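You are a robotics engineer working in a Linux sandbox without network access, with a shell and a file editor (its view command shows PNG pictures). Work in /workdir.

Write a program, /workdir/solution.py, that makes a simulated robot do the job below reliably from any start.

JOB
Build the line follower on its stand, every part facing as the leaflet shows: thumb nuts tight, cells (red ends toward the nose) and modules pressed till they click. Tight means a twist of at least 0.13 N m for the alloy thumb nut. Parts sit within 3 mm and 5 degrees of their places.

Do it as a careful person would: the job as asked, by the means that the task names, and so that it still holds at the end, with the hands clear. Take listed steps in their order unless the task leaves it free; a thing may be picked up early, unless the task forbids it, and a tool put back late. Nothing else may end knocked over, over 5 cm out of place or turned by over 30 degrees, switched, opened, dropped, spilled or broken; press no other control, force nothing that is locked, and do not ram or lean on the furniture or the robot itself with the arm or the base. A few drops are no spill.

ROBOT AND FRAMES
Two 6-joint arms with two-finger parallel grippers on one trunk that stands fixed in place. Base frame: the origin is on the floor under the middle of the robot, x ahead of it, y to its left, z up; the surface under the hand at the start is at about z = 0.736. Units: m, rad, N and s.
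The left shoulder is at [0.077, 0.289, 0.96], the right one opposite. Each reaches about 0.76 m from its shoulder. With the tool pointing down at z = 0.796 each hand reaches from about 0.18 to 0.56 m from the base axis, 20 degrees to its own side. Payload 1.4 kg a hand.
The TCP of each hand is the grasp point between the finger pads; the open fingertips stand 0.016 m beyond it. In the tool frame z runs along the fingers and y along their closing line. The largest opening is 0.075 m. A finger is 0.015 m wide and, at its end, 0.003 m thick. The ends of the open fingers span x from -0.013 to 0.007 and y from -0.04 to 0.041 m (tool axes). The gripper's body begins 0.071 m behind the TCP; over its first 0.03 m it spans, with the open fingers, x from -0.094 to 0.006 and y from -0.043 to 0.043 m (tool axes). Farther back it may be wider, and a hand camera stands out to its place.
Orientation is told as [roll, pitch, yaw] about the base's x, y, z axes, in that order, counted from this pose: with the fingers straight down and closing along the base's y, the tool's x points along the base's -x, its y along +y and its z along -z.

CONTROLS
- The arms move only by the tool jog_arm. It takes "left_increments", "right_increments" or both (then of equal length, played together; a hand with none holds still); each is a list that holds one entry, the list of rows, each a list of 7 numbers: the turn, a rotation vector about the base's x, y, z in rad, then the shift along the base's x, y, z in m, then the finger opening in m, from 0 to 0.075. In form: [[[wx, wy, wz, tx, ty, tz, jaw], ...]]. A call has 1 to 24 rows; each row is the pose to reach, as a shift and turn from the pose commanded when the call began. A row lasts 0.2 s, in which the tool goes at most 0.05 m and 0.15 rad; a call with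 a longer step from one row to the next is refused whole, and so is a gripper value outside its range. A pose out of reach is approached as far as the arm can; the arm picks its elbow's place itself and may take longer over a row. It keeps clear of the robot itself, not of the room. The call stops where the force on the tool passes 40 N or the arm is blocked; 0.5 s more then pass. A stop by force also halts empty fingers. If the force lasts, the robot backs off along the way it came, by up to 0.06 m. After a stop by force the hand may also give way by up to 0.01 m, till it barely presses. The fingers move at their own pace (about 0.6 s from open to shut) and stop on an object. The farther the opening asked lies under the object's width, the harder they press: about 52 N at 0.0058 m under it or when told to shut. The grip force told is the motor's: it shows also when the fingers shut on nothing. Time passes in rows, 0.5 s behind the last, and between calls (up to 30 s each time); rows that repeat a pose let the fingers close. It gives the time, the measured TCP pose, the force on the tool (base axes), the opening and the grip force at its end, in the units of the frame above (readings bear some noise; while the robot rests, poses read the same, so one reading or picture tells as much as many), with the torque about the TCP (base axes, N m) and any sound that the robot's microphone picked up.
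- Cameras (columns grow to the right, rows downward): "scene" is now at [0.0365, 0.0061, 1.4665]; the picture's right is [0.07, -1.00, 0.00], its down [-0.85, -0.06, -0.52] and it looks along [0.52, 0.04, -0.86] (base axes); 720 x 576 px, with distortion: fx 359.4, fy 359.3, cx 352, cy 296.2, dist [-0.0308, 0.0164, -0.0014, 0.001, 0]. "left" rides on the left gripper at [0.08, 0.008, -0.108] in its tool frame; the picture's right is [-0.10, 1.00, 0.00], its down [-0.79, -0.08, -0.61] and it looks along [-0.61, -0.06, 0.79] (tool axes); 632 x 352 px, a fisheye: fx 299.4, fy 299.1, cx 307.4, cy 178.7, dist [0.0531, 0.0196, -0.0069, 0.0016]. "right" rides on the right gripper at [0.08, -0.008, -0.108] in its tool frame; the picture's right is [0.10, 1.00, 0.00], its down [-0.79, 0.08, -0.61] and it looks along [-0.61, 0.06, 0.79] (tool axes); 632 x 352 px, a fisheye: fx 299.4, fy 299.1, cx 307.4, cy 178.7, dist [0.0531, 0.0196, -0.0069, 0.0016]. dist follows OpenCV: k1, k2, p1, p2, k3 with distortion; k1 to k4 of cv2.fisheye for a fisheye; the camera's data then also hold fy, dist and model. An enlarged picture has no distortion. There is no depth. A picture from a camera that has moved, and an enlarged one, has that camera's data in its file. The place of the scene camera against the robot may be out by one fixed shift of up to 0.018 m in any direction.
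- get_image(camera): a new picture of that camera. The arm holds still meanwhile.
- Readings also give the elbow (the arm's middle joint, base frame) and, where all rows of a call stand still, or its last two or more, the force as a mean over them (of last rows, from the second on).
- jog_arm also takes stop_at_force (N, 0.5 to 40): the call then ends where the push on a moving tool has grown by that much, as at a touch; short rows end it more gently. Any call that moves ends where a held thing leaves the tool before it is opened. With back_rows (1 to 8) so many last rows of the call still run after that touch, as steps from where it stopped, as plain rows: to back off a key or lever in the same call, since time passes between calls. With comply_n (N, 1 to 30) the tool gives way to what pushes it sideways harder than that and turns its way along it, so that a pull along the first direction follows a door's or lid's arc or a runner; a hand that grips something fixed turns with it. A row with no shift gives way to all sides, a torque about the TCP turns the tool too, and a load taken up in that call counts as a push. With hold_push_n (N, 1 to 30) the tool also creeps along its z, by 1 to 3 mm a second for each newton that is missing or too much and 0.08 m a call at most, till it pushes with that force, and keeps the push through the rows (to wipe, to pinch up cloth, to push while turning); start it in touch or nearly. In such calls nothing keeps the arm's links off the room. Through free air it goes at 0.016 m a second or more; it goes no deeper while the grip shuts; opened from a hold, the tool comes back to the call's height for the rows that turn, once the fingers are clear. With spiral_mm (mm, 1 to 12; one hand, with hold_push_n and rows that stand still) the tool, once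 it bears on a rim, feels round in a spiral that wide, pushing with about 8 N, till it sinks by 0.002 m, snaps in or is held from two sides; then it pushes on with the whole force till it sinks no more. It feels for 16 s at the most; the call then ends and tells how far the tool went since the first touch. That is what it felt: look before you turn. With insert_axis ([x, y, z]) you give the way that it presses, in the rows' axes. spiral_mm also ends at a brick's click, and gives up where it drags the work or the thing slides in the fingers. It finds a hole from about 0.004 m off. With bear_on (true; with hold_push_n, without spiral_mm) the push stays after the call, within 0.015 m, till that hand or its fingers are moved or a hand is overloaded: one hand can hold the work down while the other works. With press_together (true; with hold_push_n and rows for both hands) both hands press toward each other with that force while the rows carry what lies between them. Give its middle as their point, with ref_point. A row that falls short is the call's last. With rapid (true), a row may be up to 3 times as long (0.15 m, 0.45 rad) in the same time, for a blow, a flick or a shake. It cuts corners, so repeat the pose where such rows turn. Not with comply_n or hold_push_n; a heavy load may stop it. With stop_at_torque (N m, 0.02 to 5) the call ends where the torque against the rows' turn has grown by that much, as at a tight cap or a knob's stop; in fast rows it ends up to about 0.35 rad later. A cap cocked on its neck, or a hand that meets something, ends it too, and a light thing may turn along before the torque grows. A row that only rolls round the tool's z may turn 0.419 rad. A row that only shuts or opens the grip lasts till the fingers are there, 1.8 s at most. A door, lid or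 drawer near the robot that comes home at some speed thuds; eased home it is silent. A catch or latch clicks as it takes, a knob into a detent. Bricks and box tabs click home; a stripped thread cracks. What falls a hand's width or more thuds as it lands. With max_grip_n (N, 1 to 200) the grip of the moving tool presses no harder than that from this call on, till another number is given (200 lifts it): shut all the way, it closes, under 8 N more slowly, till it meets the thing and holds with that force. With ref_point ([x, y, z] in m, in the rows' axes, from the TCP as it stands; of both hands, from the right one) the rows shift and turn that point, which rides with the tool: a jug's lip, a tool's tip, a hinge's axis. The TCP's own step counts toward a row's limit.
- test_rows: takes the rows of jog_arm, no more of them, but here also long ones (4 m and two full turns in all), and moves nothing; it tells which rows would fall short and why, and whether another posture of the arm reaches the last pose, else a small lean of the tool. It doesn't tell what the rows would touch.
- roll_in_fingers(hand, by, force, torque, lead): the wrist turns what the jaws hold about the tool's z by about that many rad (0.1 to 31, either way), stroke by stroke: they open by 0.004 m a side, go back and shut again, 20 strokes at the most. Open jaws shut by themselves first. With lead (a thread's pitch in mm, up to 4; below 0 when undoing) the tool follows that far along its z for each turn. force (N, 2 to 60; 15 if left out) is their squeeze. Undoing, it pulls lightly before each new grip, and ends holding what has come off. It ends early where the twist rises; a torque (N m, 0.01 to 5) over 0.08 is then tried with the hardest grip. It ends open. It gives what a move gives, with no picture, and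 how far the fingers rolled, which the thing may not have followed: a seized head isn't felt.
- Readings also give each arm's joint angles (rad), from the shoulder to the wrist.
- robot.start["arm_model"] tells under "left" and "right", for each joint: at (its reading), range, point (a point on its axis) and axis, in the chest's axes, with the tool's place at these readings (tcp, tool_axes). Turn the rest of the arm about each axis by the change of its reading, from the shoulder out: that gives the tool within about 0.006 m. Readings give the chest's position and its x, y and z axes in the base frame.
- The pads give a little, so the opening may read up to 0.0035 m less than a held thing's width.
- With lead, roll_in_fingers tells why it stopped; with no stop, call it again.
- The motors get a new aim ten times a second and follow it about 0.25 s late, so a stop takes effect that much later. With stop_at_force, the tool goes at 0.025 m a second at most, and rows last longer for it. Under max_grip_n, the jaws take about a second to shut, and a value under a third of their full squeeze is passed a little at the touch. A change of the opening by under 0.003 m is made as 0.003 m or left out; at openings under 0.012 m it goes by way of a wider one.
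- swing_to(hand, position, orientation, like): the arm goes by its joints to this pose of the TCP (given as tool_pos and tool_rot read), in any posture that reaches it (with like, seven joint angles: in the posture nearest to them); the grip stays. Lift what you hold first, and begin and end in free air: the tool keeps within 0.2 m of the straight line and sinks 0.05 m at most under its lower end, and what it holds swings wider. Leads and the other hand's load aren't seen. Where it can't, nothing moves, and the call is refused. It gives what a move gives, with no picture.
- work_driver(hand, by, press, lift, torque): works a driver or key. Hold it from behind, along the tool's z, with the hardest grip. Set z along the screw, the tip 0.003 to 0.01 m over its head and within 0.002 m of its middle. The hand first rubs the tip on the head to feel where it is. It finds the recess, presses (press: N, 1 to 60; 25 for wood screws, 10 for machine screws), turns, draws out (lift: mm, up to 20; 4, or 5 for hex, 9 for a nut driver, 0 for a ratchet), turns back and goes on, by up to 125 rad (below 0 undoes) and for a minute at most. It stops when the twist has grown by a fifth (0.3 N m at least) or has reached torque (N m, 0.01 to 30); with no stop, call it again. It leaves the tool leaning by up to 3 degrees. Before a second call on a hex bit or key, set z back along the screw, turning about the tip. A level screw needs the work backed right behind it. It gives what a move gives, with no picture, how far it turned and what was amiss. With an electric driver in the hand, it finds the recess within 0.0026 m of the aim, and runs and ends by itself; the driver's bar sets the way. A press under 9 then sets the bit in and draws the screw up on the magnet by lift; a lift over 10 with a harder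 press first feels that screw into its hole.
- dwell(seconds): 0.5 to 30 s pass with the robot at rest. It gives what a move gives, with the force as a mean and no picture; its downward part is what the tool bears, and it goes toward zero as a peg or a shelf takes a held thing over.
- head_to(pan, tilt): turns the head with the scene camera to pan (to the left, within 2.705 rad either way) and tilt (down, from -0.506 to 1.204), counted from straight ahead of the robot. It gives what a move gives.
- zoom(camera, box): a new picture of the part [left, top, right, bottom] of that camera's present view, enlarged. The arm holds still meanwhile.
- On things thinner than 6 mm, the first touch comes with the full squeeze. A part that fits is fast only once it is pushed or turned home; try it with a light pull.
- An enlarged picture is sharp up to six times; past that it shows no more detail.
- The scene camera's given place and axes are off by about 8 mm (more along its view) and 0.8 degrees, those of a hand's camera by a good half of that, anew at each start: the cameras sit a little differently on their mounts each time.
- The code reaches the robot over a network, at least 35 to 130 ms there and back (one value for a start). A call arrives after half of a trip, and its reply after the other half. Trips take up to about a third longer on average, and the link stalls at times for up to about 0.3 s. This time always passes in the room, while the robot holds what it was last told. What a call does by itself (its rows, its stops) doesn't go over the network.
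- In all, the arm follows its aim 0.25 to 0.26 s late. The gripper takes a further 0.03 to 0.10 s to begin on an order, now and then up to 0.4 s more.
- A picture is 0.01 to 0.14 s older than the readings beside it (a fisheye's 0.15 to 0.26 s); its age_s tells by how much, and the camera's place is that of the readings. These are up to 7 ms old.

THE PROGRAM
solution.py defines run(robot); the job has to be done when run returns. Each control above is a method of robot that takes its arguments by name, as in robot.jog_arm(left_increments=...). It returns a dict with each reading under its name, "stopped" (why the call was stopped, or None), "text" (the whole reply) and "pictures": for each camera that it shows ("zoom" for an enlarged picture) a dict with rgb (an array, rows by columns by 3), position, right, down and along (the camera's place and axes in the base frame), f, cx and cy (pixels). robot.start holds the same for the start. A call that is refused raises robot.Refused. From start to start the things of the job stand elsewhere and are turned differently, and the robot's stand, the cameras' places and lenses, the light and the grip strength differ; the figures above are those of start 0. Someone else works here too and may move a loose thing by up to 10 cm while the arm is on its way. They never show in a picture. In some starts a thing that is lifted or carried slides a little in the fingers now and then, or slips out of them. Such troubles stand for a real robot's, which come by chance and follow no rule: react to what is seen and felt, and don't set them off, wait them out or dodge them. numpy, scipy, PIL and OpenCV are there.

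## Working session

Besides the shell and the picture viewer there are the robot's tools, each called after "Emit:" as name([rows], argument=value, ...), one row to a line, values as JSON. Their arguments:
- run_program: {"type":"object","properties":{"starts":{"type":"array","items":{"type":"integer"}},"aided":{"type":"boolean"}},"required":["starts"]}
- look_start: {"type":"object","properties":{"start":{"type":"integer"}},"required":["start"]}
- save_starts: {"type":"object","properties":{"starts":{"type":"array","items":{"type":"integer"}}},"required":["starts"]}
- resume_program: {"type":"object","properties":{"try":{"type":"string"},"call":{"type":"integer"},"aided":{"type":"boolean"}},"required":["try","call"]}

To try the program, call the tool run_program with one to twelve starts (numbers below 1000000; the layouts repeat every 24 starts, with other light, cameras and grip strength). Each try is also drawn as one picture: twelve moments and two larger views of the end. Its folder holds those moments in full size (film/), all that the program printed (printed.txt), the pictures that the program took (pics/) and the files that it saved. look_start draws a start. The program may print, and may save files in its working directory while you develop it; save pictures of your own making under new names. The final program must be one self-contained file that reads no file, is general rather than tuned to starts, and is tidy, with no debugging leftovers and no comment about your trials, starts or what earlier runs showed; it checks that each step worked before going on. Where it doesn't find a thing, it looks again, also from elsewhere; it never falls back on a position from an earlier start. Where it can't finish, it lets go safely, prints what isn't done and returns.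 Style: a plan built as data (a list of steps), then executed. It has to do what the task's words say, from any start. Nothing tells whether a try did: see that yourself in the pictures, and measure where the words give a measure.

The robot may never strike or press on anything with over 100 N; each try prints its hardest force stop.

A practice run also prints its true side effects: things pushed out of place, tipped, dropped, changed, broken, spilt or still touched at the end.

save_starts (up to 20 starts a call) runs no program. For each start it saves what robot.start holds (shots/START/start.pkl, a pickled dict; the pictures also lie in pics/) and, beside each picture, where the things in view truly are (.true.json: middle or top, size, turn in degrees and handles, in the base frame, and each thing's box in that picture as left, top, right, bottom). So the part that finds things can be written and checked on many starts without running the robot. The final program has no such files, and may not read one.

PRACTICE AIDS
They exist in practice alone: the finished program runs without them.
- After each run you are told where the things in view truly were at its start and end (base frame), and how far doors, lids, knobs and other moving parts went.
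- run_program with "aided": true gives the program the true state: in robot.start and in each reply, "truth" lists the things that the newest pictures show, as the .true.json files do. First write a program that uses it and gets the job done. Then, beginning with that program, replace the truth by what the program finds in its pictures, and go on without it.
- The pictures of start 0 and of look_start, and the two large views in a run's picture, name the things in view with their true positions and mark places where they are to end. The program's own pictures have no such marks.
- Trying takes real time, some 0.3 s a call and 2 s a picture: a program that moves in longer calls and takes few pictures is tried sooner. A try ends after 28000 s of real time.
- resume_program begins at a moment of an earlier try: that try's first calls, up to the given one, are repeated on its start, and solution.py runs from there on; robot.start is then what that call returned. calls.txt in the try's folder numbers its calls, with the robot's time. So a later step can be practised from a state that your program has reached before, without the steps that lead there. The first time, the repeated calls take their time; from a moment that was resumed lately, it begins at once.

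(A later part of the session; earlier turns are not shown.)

```bash
cd /workdir/dev; wc -l src/*
```

```text
   119 src/a_math.py
    80 src/b_solid.py
   206 src/c_kit.py
   279 src/d_vision.py
   357 src/e_arm.py
   168 src/f_eye.py
   102 src/g_room.py
   214 src/g_sight.py
   166 src/h_world.py
   129 src/i_search.py
   262 src/j_grips.py
   127 src/k_handle.py
   128 src/l_fit.py
   115 src/m_nut.py
   184 src/n_plan.py
  2636 total
```

```bash
cd /workdir/dev; cat src/e_arm.py
```

```text
# ----------------------------------------------------------------------------
# An arm: its kinematics, its calibration from pictures and its moves
# ----------------------------------------------------------------------------

TOOL_DOWN = np.diag([-1.0, 1, -1])
LINKS = np.array([[0, 0, 0], [20, 0, 0], [0, 0, 264], [245, 0, 60], [74, 0, 0], [0, 0, 0]]) * MM
JOINT_AXES, JOINT_SIGNS = (2, 1, 1, 1, 2, 0), (1, 1, 1, 1, -1, 1)
WRIST_TO_TOOL = frame(rot_y(np.pi / 2), (0.1663, 0, -0.044))
JOINT_LOW = np.array([-1.6, -1.5, -1.05, -1.5, -1.5, -2.03])
JOINT_HIGH = np.array([1.6, 2.0, 1.4, 1.5, 1.5, 2.03])
READ_ZEROS = np.array([0, 0, 90, 0, 90, 0]) * DEG
LINK_MASSES = np.array([0.15, 1.14, 0.69, 0.46, 0.37, 0.9])
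LINK_MIDDLES = np.array([[0, 0, 0], [0, 0, 130], [125, 0, 55], [50, 0, 0], [10, 0, 0], [70, 0, -20]]) * MM
MOTOR_STIFFNESS = np.array([80.0, 80, 80, 10, 10, 10])
FLEX = np.array([0.03, 0.056, 0.035, 0.05, 0.055, 0.04])
ROWS_LATE = np.repeat([0.3, 0.75], 3)
AIM_NOISE = np.repeat([0.0017, 0.5 * MM], 3)
GEAR_PLAY = np.array([2.7, 0, 0, 0, 0.7, 0.9]) * 1e-3
OPEN = 0.075


class Trouble(Exception):
    """A step did not go as planned."""


def link_frames(q):
    """The frames of the six links for joint angles (..., 6), from the arm's foot."""
    frames = [np.eye(4)]
    for k in range(6):
        frames.append(frames[-1] @ frame(rot_axis(JOINT_AXES[k], JOINT_SIGNS[k] * q[..., k]), LINKS[k]))
    return np.stack(frames[1:], axis=-3)


def forward(q):
    return link_frames(q)[..., 5, :, :] @ WRIST_TO_TOOL


def backward(T):
    """Joint angles for tool poses (..., 4, 4); the elbow is held straight where a pose is too far."""
    wrist = T @ inverse(WRIST_TO_TOOL)
    x, y, z = np.moveaxis(wrist[..., :3, 3], -1, 0)
    swing = np.arctan2(y, x)
    hand = rot_z(-swing) @ wrist[..., :3, :3]
    lean = -np.arcsin(np.clip(hand[..., 1, 0], -1, 1))
    pitch = np.arctan2(-hand[..., 2, 0], hand[..., 0, 0])
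    rest = rot_z(lean) @ rot_y(-pitch) @ hand
    out, up = np.hypot(x, y) - LINKS[1, 0] - LINKS[4, 0] * np.cos(pitch), z + LINKS[4, 0] * np.sin(pitch)
    upper, fore = LINKS[2, 2], norm(LINKS[3])
    bend = np.arccos(np.clip((out ** 2 + up ** 2 - upper ** 2 - fore ** 2) / (2 * upper * fore), -1, 1))
    shoulder = np.arctan2(out, up) - np.arctan2(fore * np.sin(bend), upper + fore * np.cos(bend))
    elbow = bend - np.arctan2(LINKS[3, 0], LINKS[3, 2])
    return np.stack([swing, shoulder, elbow, pitch - shoulder - elbow, lean,
                     np.arctan2(rest[..., 2, 1], rest[..., 1, 1])], axis=-1)


def joint_lines(q):
    frames = link_frames(q)
    axes = np.stack([JOINT_SIGNS[k] * frames[..., k, :3, JOINT_AXES[k]] for k in range(6)], axis=-2)
    return frames, axes, frames[..., :3, 3]


def jacobian(q, point):
    """The twist about a point of the hand (rows) for a turn of each joint (columns)."""
    _, axes, origins = joint_lines(q)
    return np.swapaxes(np.concatenate([axes, np.cross(axes, point[..., None, :] - origins)], axis=-1), -1, -2)


def gravity_torques(q):
    frames, axes, origins = joint_lines(q)
    middles = (frames[..., :3, :3] @ LINK_MIDDLES[:, :, None])[..., 0] + origins
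    carried = np.cumsum(LINK_MASSES[::-1])[::-1, None]
    moments = np.flip(np.cumsum(np.flip(middles * LINK_MASSES[:, None], -2), axis=-2), -2) - carried * origins
    return np.sum(np.cross(moments, [0, 0, -9.81]) * axes, axis=-1)


def aim_scatter(q):
    """How far the aim of each motor strays from what is asked."""
    return np.minimum(np.linalg.norm(np.linalg.pinv(jacobian(q, forward(q)[:3, 3])) * AIM_NOISE, axis=1), 0.012)


def read_pose(reply, hand):
    turn = Rotation.from_euler("xyz", reply[hand + "_tool_rot"]).as_matrix()
    return frame(turn @ TOOL_DOWN, reply[hand + "_tool_pos"])


def camera_pose(picture):
    left, _, right = np.linalg.svd(np.c_[picture["right"], picture["down"], picture["along"]])
    return frame(left @ right, picture["position"])


class Calibration:
    """Where a hand truly is, in the board's frame, at given motor readings.

    The unknowns are the pose of the arm's foot, offsets of the joints, their give under
    gravity and the seat of the tool. What the newest picture adds is trusted near where it was taken.
    """

    SPREAD = np.r_[0.01, 0.01, 0.03, 0.02, 0.02, 0.02, 0.02, 0.05, 0.07, 0.1, 0.04, 0.05,
                   1e-4, 0.002, 0.004, 0.015, 0.015, 0.01, 0.01, 0.01, 0.01, 0.0015, 0.0015, 0.0015]
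    UNEXPLAINED = np.r_[0.002, 0.002, 0.002, 0.0008, 0.0008, 0.0006]

    def __init__(self, foot):
        self.first_foot = foot
        self.sightings = []
        self.covariance = np.diag(self.SPREAD ** 2)
        self.latest = (np.zeros(6), np.zeros(6))
        self.adopt(np.zeros(24))

    def adopt(self, values):
        self.values = values
        self.foot = moved(self.first_foot, values[:6])
        self.seat = moved(np.eye(4), values[18:])

    def slack(self, q):
        return self.values[6:12] + self.values[12:18] * gravity_torques(q)

    def modelled(self, q):
        return self.foot @ forward(q + self.slack(q)) @ self.seat

    def local(self, q):
        where, residual = self.latest
        return residual * np.exp(-np.sum((q - where) ** 2) / 0.4 ** 2)

    def pose(self, q):
        return moved(self.modelled(q), self.local(q))

    def rough_joints(self, T):
        true = backward(inverse(self.foot) @ T @ inverse(self.seat))
        return true - self.slack(true - self.values[6:12])

    def joints(self, T):
        q = self.rough_joints(T)
        for _ in range(2):
            true = backward(inverse(self.foot) @ moved(T, -self.local(q)) @ inverse(self.seat))
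            q = true - self.slack(q)
        return q

    def jacobian(self, q, point):
        J = jacobian(q + self.slack(q), apply(inverse(self.foot), point))
        return np.kron(np.eye(2), self.foot[:3, :3]) @ J

    def slopes(self, q):
        """The twist of the tool for a change of each unknown."""
        T = self.modelled(q)
        J = self.jacobian(q, T[:3, 3])
        return np.c_[carry_twist(self.foot[:3, 3], T[:3, 3]), J, J * gravity_torques(q), np.kron(np.eye(2), T[:3, :3])]

    def doubt(self, q):
        """The covariance of the tool's pose."""
        slopes = self.slopes(q)
        return slopes @ self.covariance @ slopes.T + np.diag(self.UNEXPLAINED ** 2)

    def learn(self, q, pose, covariance):
        self.sightings = [s for s in self.sightings if norm(s[0] - q) > 0.08][-39:]
        self.sightings.append((q, pose, np.linalg.inv(covariance + np.diag(self.UNEXPLAINED ** 2))))
        for _ in range(3 if len(self.sightings) < 4 else 1):
            normal, pull = np.diag(self.SPREAD ** -2), -self.values / self.SPREAD ** 2
            for where, seen, weight in self.sightings:
                slopes, miss = self.slopes(where), difference(seen, self.modelled(where))
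                weight = weight / max(1.0, miss @ weight @ miss / 25) ** (len(self.sightings) > 5)
                normal += slopes.T @ weight @ slopes
                pull += slopes.T @ weight @ miss
            self.covariance = np.linalg.inv(normal)
            self.adopt(self.values + self.covariance @ pull)
        self.latest = (q, difference(pose, self.modelled(q)))


class Friction:
    """How far each motor's aim has to lead its joint: against its turning and, as a sag, either way.

    Both have a fixed part and a part that grows with the load.
    """

    SPREAD = np.array([0.0025, 0.025, 0.035, 0.002])

    def __init__(self):
        self.values = np.c_[np.array([5.5, 6, 5.5, 9, 10, 10]) * 1e-3, np.full(6, 0.145), np.full(6, 0.035), np.zeros(6)]
        self.covariance = np.tile(np.diag(self.SPREAD ** 2), (6, 1, 1))

    @staticmethod
    def terms(q, direction, load=0.0):
        torque = gravity_torques(q) / MOTOR_STIFFNESS
        return np.stack(np.broadcast_arrays(direction, direction * np.abs(load - torque), -torque, 1), axis=-1)

    def lead(self, q, direction, load=0.0):
        return np.sum(self.terms(q, direction, load) * self.values, axis=-1)

    def learn(self, q, direction, short):
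        """Take in by how much the joints that had a direction fell short."""
        terms = self.terms(q, direction) * np.abs(direction)[:, None]
        self.covariance += 0.06 * (np.diag(self.SPREAD ** 2) - self.covariance)
        linked = np.einsum("jab,jb->ja", self.covariance, terms)
        gain = linked / (np.sum(linked * terms, axis=1) + aim_scatter(q) ** 2)[:, None]
        self.covariance -= gain[:, :, None] * linked[:, None]
        self.values = np.clip(self.values + gain * np.clip(short, -0.008, 0.008)[:, None],
                              [0, 0.05, -0.15, -0.02], [0.02, 0.25, 0.2, 0.02])


class Arm:
    """Moves are planned in joint angles; each joint's aim leads it by its friction and its play."""

    def __init__(self, robot, hand, board):
        self.robot, self.hand = robot, hand
        self.side = 1 if hand == "left" else -1
        self.stand = shift(0.06, 0.3 * self.side, 0.96)
        self.calibration = Calibration(inverse(board) @ self.stand)
        self.friction, self.weight = Friction(), 0.0
        self.jaw, self.clicks = OPEN, 0
        self.q = self.aim = self.motors = backward(inverse(self.stand) @ read_pose(robot.start, hand))
        self.take(robot.start)

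    def take_pose(self, reading, angles=None):
        """Blend the readings of tool and joints; the links follow the motors once the gears' give and play are used up."""
        tool = inverse(self.stand) @ reading
        motors = backward(tool)
        J = jacobian(motors, tool[:3, 3]) * np.repeat([1, 7], 3)[:, None]
        signs = np.where(np.equal(JOINT_AXES, 1), 1, -self.side)
        told, trust = (self.motors, 0.05) if angles is None else ((np.delete(angles, 2) - READ_ZEROS) * signs, 1)
        self.motors = motors + np.linalg.solve(J.T @ J + trust * np.eye(6), trust * (told - motors))
        driven = self.motors - FLEX * (self.aim - self.motors)
        self.q = np.clip(self.q, driven - GEAR_PLAY, driven + GEAR_PLAY)

    def take(self, reply):
        """Take in the readings of a reply."""
        if reply.get("stopped"):
            self.aim = backward(inverse(self.stand) @ read_pose(reply, self.hand))
        self.gap, self.angles = reply[self.hand + "_finger_gap"], list(reply[self.hand + "_joint angles"])
        self.take_pose(read_pose(reply, self.hand), self.angles)
        self.listen(reply)
        self.twist, self.rested = reply[self.hand + "_wrist_torque"][2], False
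        self.force, self.reply = self.calibration.foot[:3, :3] @ reply[self.hand + "_ft_force"], {k: v for k, v in reply.items() if k != 'pictures'}  #D

    def listen(self, reply):
        sounds = " ".join(line for line in reply.get("text", "").splitlines() if "heard" in line)
        self.clicks += sounds.count("snap") + sounds.count("click")
        if sounds or reply.get('stopped'): say('SOUND', sounds, reply.get('stopped'))  #D

    @property
    def pose(self):
        return self.calibration.pose(self.q)

    def joints(self, T):
        return self.calibration.joints(T)

    def aim_for(self, q, direction, load=0.0):
        """The aims that bring the joints to these angles from a direction, or let them rest there."""
        carrying = self.weight * jacobian(q, forward(q)[..., :3, 3])[..., 5, :] / MOTOR_STIFFNESS
        return q + direction * GEAR_PLAY + self.friction.lead(q, direction, load) + carrying + load

    def send(self, aims, jaws=None, **options):
        """Play joint aims, one a row, with more rows put in where a step is too long."""
        jaws = [self.jaw] * len(aims) if jaws is None else jaws
        limit = np.array([0.14, 0.046]) * (3 if options.get("rapid") else 1)
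        rows, last = [], self.aim
        for aim, jaw in zip(aims, jaws):
            count = 1
            while True:
                steps = np.linspace(last, aim, count + 1)
                poses = forward(steps)
                if np.all(np.linalg.norm(difference(poses[1:], poses[:-1]).reshape(-1, 2, 3), axis=2) < limit):
                    break
                count += 1
            rows += [(step, jaw) for step in steps[1:]]
            last = aim
        for first in range(0, len(rows), 24):
            batch = rows[first:first + 24]
            start = forward(self.aim)
            increments = [[*difference(forward(aim), start).tolist(), float(jaw)] for aim, jaw in batch]
            reply = self.robot.jog_arm(**{self.hand + "_increments": [increments]}, **options)
            if "out of reach" in reply["text"]:
                reply["stopped"] = reply["stopped"] or "out of reach"
            self.aim, self.jaw = batch[-1]
            self.take(reply)
            if reply["stopped"]:
                self.swing(self.aim)
                break
        return reply

    def swing(self, aim):
        """Set the aim outright, to one near by: after a stop of either hand, this makes the aim known again."""
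        pose = self.stand @ forward(aim)
        turn = Rotation.from_matrix(pose[:3, :3] @ TOOL_DOWN).as_euler("xyz")
        try:
            reply = self.robot.swing_to(hand=self.hand, position=pose[:3, 3].tolist(), orientation=turn.tolist(), like=self.angles)
        except self.robot.Refused:
            say('SWING REFUSED', traceback.format_exc()[-300:])  #D
            reply = self.robot.jog_arm(**{self.hand + "_increments": [[[*difference(forward(aim), forward(self.aim)).tolist(), self.jaw]] * 2]}, rapid=True)
        self.aim = aim
        self.take(reply)

    def aims_along(self, start, path):
        """Aims for a path and for a last row at its end, led by as much as the damped joints lag; also the directions."""
        steps = np.diff(np.vstack([start, path, path[-1]]), axis=0)
        directions = np.clip(steps[:-1] / 1e-3, -1, 1)
        aims = self.aim_for(np.array(path), directions)
        return [*(aims + ROWS_LATE * (steps[:-1] + steps[1:]) / 2), aims[-1]], directions

    def follow(self, path, **options):
        """Lead the joints through a path of joint angles, one a row, and learn their friction."""
        start = self.q
        aims, directions = self.aims_along(start, path)
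        reply = self.send(aims, **options)
        if not reply["stopped"]:
            steady = (np.abs(directions[-2:].mean(0)) == 1) & (np.abs(path[-1] - start) > 0.005)
            slow = len(path) > 2 and np.abs(path[-1] - path[-3]).max() < 0.04
            self.friction.learn(self.q, directions[-1] * steady * slow, path[-1] - self.q)
        return reply

    def line(self, T, step=0.02):
        """Joint angles along the straight way to a pose."""
        start = self.pose
        twist = difference(T, start)
        count = int(max(norm(twist[3:]) / step, norm(twist[:3]) / 0.12)) + 1
        return [self.joints(between(start, T, (k + 1) / count)) for k in range(count)]

    def approach(self, T):
        """Go straight to a pose, ever more slowly."""
        start = self.pose
        length = max(norm(T[:3, 3] - start[:3, 3]), 0.002)
        left = [gap / length for gap in (0.06, 0.045, 0.03, 0.018, 0.009, 0.004, 0.0015, 0) if gap < 0.85 * length]
        return self.follow([self.joints(between(T, start, share)) for share in left])

    def nudge(self, miss, point, gauge):
        """Make up a small twist about a point with those joints that do it most surely."""
        J, miss, scatter = gauge @ self.calibration.jacobian(self.q, point), gauge @ miss, aim_scatter(self.q)
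        best = (np.inf, np.zeros(6))
        for chosen in list(itertools.product((0, 1), repeat=6))[1:]:
            used = J * chosen
            turn = np.linalg.solve(used.T @ used + np.eye(6) / 0.05 ** 2, used.T @ miss)
            cost = np.sum((used @ turn - miss) ** 2) + 0.5 * np.sum((used * scatter) ** 2)
            best = min(best, (cost, turn), key=lambda item: item[0])
        start, direction = self.q, np.sign(best[1])
        meant = start + np.clip(best[1], -0.05, 0.05) - 0.3 * direction * scatter
        self.send([self.aim_for(meant, direction)] * 3)
        self.friction.learn(self.q, direction, meant - self.q)
        say('    nudge', best[1] / MM, (self.q - start) / MM)  #D

    def settle(self, T, point, gauge, tries=4):
        """Nudge the tool to a pose; the gauge turns a twist about a point into multiples of what is allowed."""
        for _ in range(tries):
            miss = twist_of(T @ inverse(self.pose), point)
            if np.abs(gauge @ miss).max() < 1:
                break
            self.nudge(miss, point, gauge)

    def loaded(self, q, point, wrench):
        """What is to be added to the aims so that the tool bears on a point with this torque and force."""
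        return self.calibration.jacobian(q, point).T @ wrench / MOTOR_STIFFNESS

    def bear_down(self, point, forces):
        """Press down on a point with each of these forces for a row; the motors also have to wind up their gears."""
        loads = np.outer(forces, self.loaded(self.q, point, np.r_[0, 0, 0, -UP]))
        return self.send(list(self.aim_for(self.q, np.clip(loads / 0.03, -1, 1), loads) + FLEX * loads))

    def grip(self, opening):
        """Move the fingers and let the joints rest."""
        return self.send([self.aim_for(self.q, np.zeros(6))] * 2, [opening] * 2)
```

```bash
cd /workdir/dev; cat src/g_room.py src/h_world.py
```

```text
# ----------------------------------------------------------------------------
# Keeping clear: a map of heights, and the bulk of a hand and its arm
# ----------------------------------------------------------------------------

WALLS = Solid([block(0, 440, 1400, 120, -12, 1200, "white", edges=False),
               *[block(660 * side, 0, 100, 1200, -12, 1200, "white", edges=False) for side in SIDES]])
PLINTH = Solid([block(-100, 0, 500, 920, 0, 895, "black", edges=False)])


class Terrain:
    """The heights of bodies on a grid of one millimetre."""

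    CORNER, CELLS = np.array([-0.7, -0.6]), np.array([1400, 1050])

    def __init__(self, bodies, ground=None):
        heights = np.full(self.CELLS, TABLE, np.float32) if ground is None else ground.widened(0).copy()
        for solid, pose in bodies:
            cells = (apply(pose, solid.corners)[:, :2] - self.CORNER) / MM
            normals = solid.planes[:, :3] @ pose[:3, :3].T + [0, 0, 1e-9]
            offsets = solid.planes[:, 3] + normals @ pose[:3, 3] + 0.3 * MM * np.hypot(*normals.T[:2])
            for k in range(len(solid.pieces)):
                own = cells[solid.corner_at[k]:solid.corner_at[k + 1]]
                low, high = (np.clip(end, 0, self.CELLS).astype(int) for end in (own.min(0), own.max(0) + 2))
                x, y = np.ogrid[low[0]:high[0], low[1]:high[1]]
                x, y, top, bottom = x * MM + self.CORNER[0], y * MM + self.CORNER[1], np.inf, -np.inf
                for face in range(solid.plane_at[k], solid.plane_at[k + 1]):
                    level = (offsets[face] - normals[face, 0] * x - normals[face, 1] * y) / normals[face, 2]
                    if normals[face, 2] > 0:
                        top = np.minimum(top, level)
                    else:
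                        bottom = np.maximum(bottom, level)
                patch = heights[low[0]:high[0], low[1]:high[1]]
                patch[:] = np.maximum(patch, np.where(top >= bottom, top, TABLE))
        self.maps = {0: heights}

    def widened(self, spread):
        """The map with every body grown sideways by so many millimetres."""
        if spread not in self.maps:
            shape = cv2.MORPH_ELLIPSE if 1 < spread < 8 else cv2.MORPH_RECT
            self.maps[spread] = cv2.dilate(self.maps[0], cv2.getStructuringElement(shape, (2 * spread + 1,) * 2))
        return self.maps[spread]

    def height(self, points, spread=0):
        x, y = (np.clip((points[..., k] - self.CORNER[k]) / MM + 0.5, 0, self.CELLS[k] - 1).astype(int) for k in (0, 1))
        return self.widened(spread)[x, y]

    def clearance(self, points, spread=0):
        """How far the lowest of some points (..., n, 3) stays above the map."""
        return np.min(points[..., 2] - self.height(points, spread), axis=-1)


def finger_points(levels, across):
    """Points on the inner and the outer face of both fingers when they are shut."""
    sections = np.array(FINGER[::-1])
    points = []
    for z in levels:
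        x0, x1, y0, y1 = (np.interp(z, sections[:, 0], sections[:, k]) for k in range(1, 5))
        points += [(x, side * max(y, 0.01), z) for x in np.linspace(x0, x1, across) for y in (y0, y1) for side in SIDES]
    return np.array(points) * MM


def skin(solid, spacing):
    """Points spread over the corners and the long edges of a solid's pieces."""
    points = []
    for piece in solid.pieces:
        first, second = np.split(piece.corners, 2)
        for start, end in ((first, second), (first, np.roll(first, 1, 0)), (second, np.roll(second, 1, 0))):
            count = int(np.linalg.norm(end - start, axis=1).max() / spacing) + 2
            points.append(np.linspace(start, end, count).reshape(-1, 3))
    points = np.vstack(points)
    spread = points[np.unique(np.round(points / (0.7 * spacing)), axis=0, return_index=True)[1]]
    return np.vstack([solid.corners[ConvexHull(solid.corners).vertices], spread])


FINGERTIPS = finger_points((16, 14.7, 10.5, 6, 1, -5), 4)
FINGER_ROOTS = finger_points((-12, -20, -28, -38, -48, -56, -63), 5)
HAND_BODY = MM * np.array([(x, y, z) for x in np.linspace(-90, 6, 7) for y in np.linspace(-46, 46, 7) for z in (-69, -100)
                           if x in (-90, 6) or abs(y) == 46 or z == -69]
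                          + [(x, y, z) for x, z in ((40, -100), (68, -103), (88, -94), (106, -118), (88, -140))
                             for y in (-24, -8, 8, 24)])
SIGHT_LINE = np.linspace([5, 0, 0], [70, 0, -95], 24) * MM
ARM_RADIUS = 40


def opened(points, opening):
    """Points of the fingers at one opening, or at each of several."""
    return points + np.multiply.outer(np.asarray(opening) / 2, np.sign(points) * [0, 1, 0])


def arm_spine(calibration, q):
    """The middles of balls that fill an arm from its elbow to its hand's motor."""
    frames = calibration.foot @ link_frames(q + calibration.values[6:12])
    joints = frames[..., :3, 3]
    forearm = [apply(frames[..., 2, :, :], np.array([x, 0, 0.06])) for x in np.linspace(0, 0.245, 6)]
    hand = [apply(frames[..., 5, :, :], np.array([x, 0, 0])) for x in (0, 0.035)]
    return np.stack([joints[..., 2, :], *forearm, (joints[..., 3, :] + joints[..., 4, :]) / 2, *hand], axis=-2)


def strain(q, leeway=0.0):
    """How near joint angles come to their ends and the elbow to being straight: 0 is easy, 1 too much."""
    room = np.minimum(q - JOINT_LOW, JOINT_HIGH - q) - 0.06 + leeway * np.array([0.8, 0.8, 2, 0.8, 0.8, 0.8])
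    return np.clip(1 - room / np.array([0.1, 0.1, 0.35, 0.15, 0.3, 0.12]), 0, 1).max(-1)
# ----------------------------------------------------------------------------
# What is known of the bench, and getting about above it
# ----------------------------------------------------------------------------

FOLDED = np.array([0.3, -0.5, 0.2, 1.4, 0, 0])
STRAY_HEIGHT = 0.02


@dataclass(eq=False)
class Part:
    kind: str
    pose: np.ndarray
    fitted: str = ""
    on_rest: bool = False
    on_chassis: bool = False
    thread: float = 0.0

    @property
    def solid(self):
        return SOLIDS[self.kind]

    @property
    def body(self):
        return self.solid, self.pose

    @property
    def middle(self):
        return apply(self.pose, self.solid.middle)


class Workshop:
    """The two hands and the parts that lie about or are fitted; a held part belongs to its hand."""

    def __init__(self, robot):
        self.robot = robot
        board, match = find_board(robot.zoom(camera="scene", box=[0, 0, 720, 576])["pictures"]["zoom"])
        say('board', match, '')  #D
        self.hands = [Hand(robot, name, board) for name in ("left", "right")]
        self.fixtures = [(BENCH, np.eye(4)), (CHASSIS, np.eye(4))]
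        self.room = [(WALLS, np.eye(4)), (PLINTH, inverse(board))]
        self.ground = Terrain(self.fixtures + self.room)
        self.parts = [Part(kind, pose, on_rest=True) for kind, pose in RESTS]
        self.lost = [Part(kind, None) for kind in LOOSE]
        self.working = None
        globals()['SHOP'] = self  #D

    def landmarks(self, without=None):
        return self.fixtures + [part.body for part in self.parts if (part.fitted or part.on_rest) and part is not without]

    def clutter(self, without=None):
        return [part.body for part in self.parts if not (part.fitted or part.on_rest) and part is not without]

    def look(self, hand, point, width):
        """A view round a point, with its camera's pose corrected by the landmarks in it.

        The chassis has some play on its stand, so close views of it leave the bench out and count for more.
        """
        view, landmarks = hand.view(point, width), self.landmarks()
        close = int(width < 0.21 and np.all(np.abs(point - CHASSIS.middle) < CHASSIS.high - CHASSIS.middle + [0, 0, 0.03]))
        before = hand.pose  #D
        fit = hand.orient(view, landmarks[close:], landmarks[:close] + self.clutter() + self.room, 8 if close else 1)
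        say('  look', fit.match, int(fit.support), fmt(difference(hand.pose, before)))  #D
        if not hand.held: snap('look', view, self.landmarks(), self.clutter() + hand.bodies())  #D
        return view

    def terrain(self, without=None):
        return Terrain([part.body for part in self.parts if part is not without], self.ground)

    def other(self, hand):
        return self.hands[hand is self.hands[0]]

    def folded(self, hand):
        return FOLDED * [hand.side, 1, 1, 1, 1, 1]

    def headroom(self, hand, q, terrain):
        """How far a hand, its load and its arm stay from everything, with margins fit for travel."""
        calibration, other = hand.calibration, self.other(hand)
        tool, spine = calibration.modelled(q), arm_spine(calibration, q)
        points = [opened(FINGERTIPS[::3], hand.jaw), opened(FINGER_ROOTS[::3], hand.jaw), HAND_BODY[::2]]
        if hand.held:
            points.append(apply(hand.hold, skin(hand.held.solid, 0.015)))
        points = apply(tool, np.vstack(points))
        theirs = np.vstack([arm_spine(other.calibration, other.q), apply(other.pose, [[0, 0, -0.02], [0.08, 0, -0.11]])])
        ours = np.concatenate([spine, points[..., ::12, :]], axis=-2)
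        apart = np.linalg.norm(ours[..., None, :] - theirs, axis=-1).min((-1, -2)) - 0.11
        return np.minimum.reduce([terrain.clearance(points, 14), points[..., 2].min(-1) - STRAY_HEIGHT, apart,
                                  terrain.clearance(spine, ARM_RADIUS + 10) - ARM_RADIUS * MM])

    def way_up(self, hand, q, terrain):
        """Joint angles, from these straight up until the hand is above its surroundings."""
        pose = hand.calibration.pose(q)
        path = np.array([q] + [hand.joints(shift(z=0.015 * k) @ pose) for k in range(1, 7)])
        possible = np.all((path > JOINT_LOW - [0, 0, 0.1, 0, 0, 0]) & (path < JOINT_HIGH), axis=1)
        path = path[:1 + np.cumprod(possible[1:]).sum()]
        return list(path[:1 + np.argmax(np.minimum(self.headroom(hand, path, terrain), 0.008) - 1e-4 * np.arange(len(path)))])

    def route(self, hand, start, end, terrain):
        """The shortest clear one of many arched ways between two postures, as a function of the share gone."""
        random = np.random.default_rng(0)
        lift = np.linalg.lstsq(jacobian((start + end) / 2, forward((start + end) / 2)[:3, 3])[3:, :4], UP, rcond=0.05)[0]
        bulges = [np.r_[lift * height, 0, 0] for height in np.arange(0, 0.2, 0.02)]
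        bulges += [(self.folded(hand) - (start + end) / 2) * random.random() * [0, 1, 1, 1, 1, 0]
                   + random.normal(0, 0.15, 6) for _ in range(200)]

        def way(bulge, shares):
            arch = np.sqrt(np.sin(np.pi * np.clip(shares, 0, 1))) * np.minimum(1, 8 * np.minimum(shares, 1 - shares))
            return start + np.outer(shares, end - start) + np.outer(arch, bulge)

        first, last = (self.headroom(hand, q, terrain) for q in (start, end))
        for bulge in sorted(bulges, key=norm):
            q = way(bulge, np.linspace(0, 1, 41))
            at = forward(q)[:, :3, 3]
            needed = np.minimum.reduce([first + 0.2 * np.linalg.norm(at - at[0], axis=1), np.full(len(q), 0.02),
                                        last + 0.2 * np.linalg.norm(at - at[-1], axis=1)]) - 0.003
            allowed = (np.all(q > np.minimum.reduce([JOINT_LOW, start, end]) - 1e-6)
                       and np.all(q < np.maximum.reduce([JOINT_HIGH, start, end]) + 1e-6))
            if allowed and np.all(self.headroom(hand, q, terrain) > needed):
                return partial(way, bulge)
        raise Trouble(f"the {hand.hand} hand finds no clear way")

    def travel(self, hand, q):
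        """Take a hand to a posture: up out of any nook, over, and down into the new one."""
        other = self.other(hand)
        if norm(other.q - self.folded(other)) > 0.3 and norm(q - self.folded(hand)) > 0.3:
            self.travel(other, self.folded(other))
        if self.working is not hand:
            self.working = hand
            hand.swing(hand.aim)
        terrain = self.terrain()
        near = difference(hand.calibration.pose(q), hand.pose)
        if norm(near[3:5]) < 0.004 and norm(near[:3]) < 0.06:
            path = hand.line(hand.calibration.pose(q), 0.012)
        else:
            up, down = self.way_up(hand, hand.q, terrain), self.way_up(hand, q, terrain)[::-1]
            way = self.route(hand, up[-1], down[0], terrain)
            shares = np.linspace(0, 1, 101)
            poses = forward(way(shares))
            steps = np.linalg.norm(difference(poses[1:], poses[:-1]).reshape(-1, 2, 3), axis=2) / [0.3, 0.06]
            gone = np.r_[0, np.cumsum(steps.max(1) + 1e-6)]
            eased = (1 - np.cos(np.linspace(0, np.pi, int(1.3 * gone[-1]) + 4)[1:])) / 2
            path = [*up[1:], *way(np.interp(eased * gone[-1], gone, shares)), *down[len(down) == 1:]]
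        reply = hand.follow(path, rapid=True)
        say('  travel', hand.hand, len(path), 'to', hand.pose[:3, 3] / MM, 'miss', fmt(difference(hand.pose, hand.calibration.pose(q))), reply['stopped'])  #D
        if reply["stopped"]:
            raise Trouble(f"the {hand.hand} hand was stopped on its way: {reply['stopped']}")

    def viewpoint(self, point, distance, hands, slant=0.0, shun=()):
        """A hand and a posture whose camera looks down on a point, from another side than the shunned places."""
        turns = np.array([rot_z(azimuth) @ rot_x(np.pi - tilt) @ rot_z(roll) @ rot_x(-0.42)
                          for azimuth in np.arange(12) * np.pi / 6 for tilt in np.radians([8, 20, 32, 44])
                          for roll in np.arange(12) * np.pi / 6])
        sights = turns @ rot_x(0.42)[:, 2]
        cameras = frame(turns, point - distance * sights)
        terrain, choices = self.terrain(), []
        for hand in hands:
            q = hand.calibration.rough_joints(cameras @ inverse(hand.mount))
            cost = 3 * np.abs(np.arccos(-sights[:, 2]) - slant) + 0.15 * np.abs(q - hand.q).max(1) + strain(q)
            for place in shun:
                cost += 2 * np.exp(-np.sum((sights - unit(point - place)) ** 2, axis=1) / 0.4 ** 2)
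            margin = 0.015 + 3 * np.sqrt(hand.calibration.doubt(hand.q)[5, 5])
            good = np.flatnonzero(strain(q) < 1)
            good = good[self.headroom(hand, q[good], terrain) > min(margin, 0.06)]
            choices += [(cost[k], hand, q[k]) for k in good]
        if not choices:
            raise Trouble("no camera can be brought to look there")
        return min(choices, key=lambda choice: choice[0])[1:]
```

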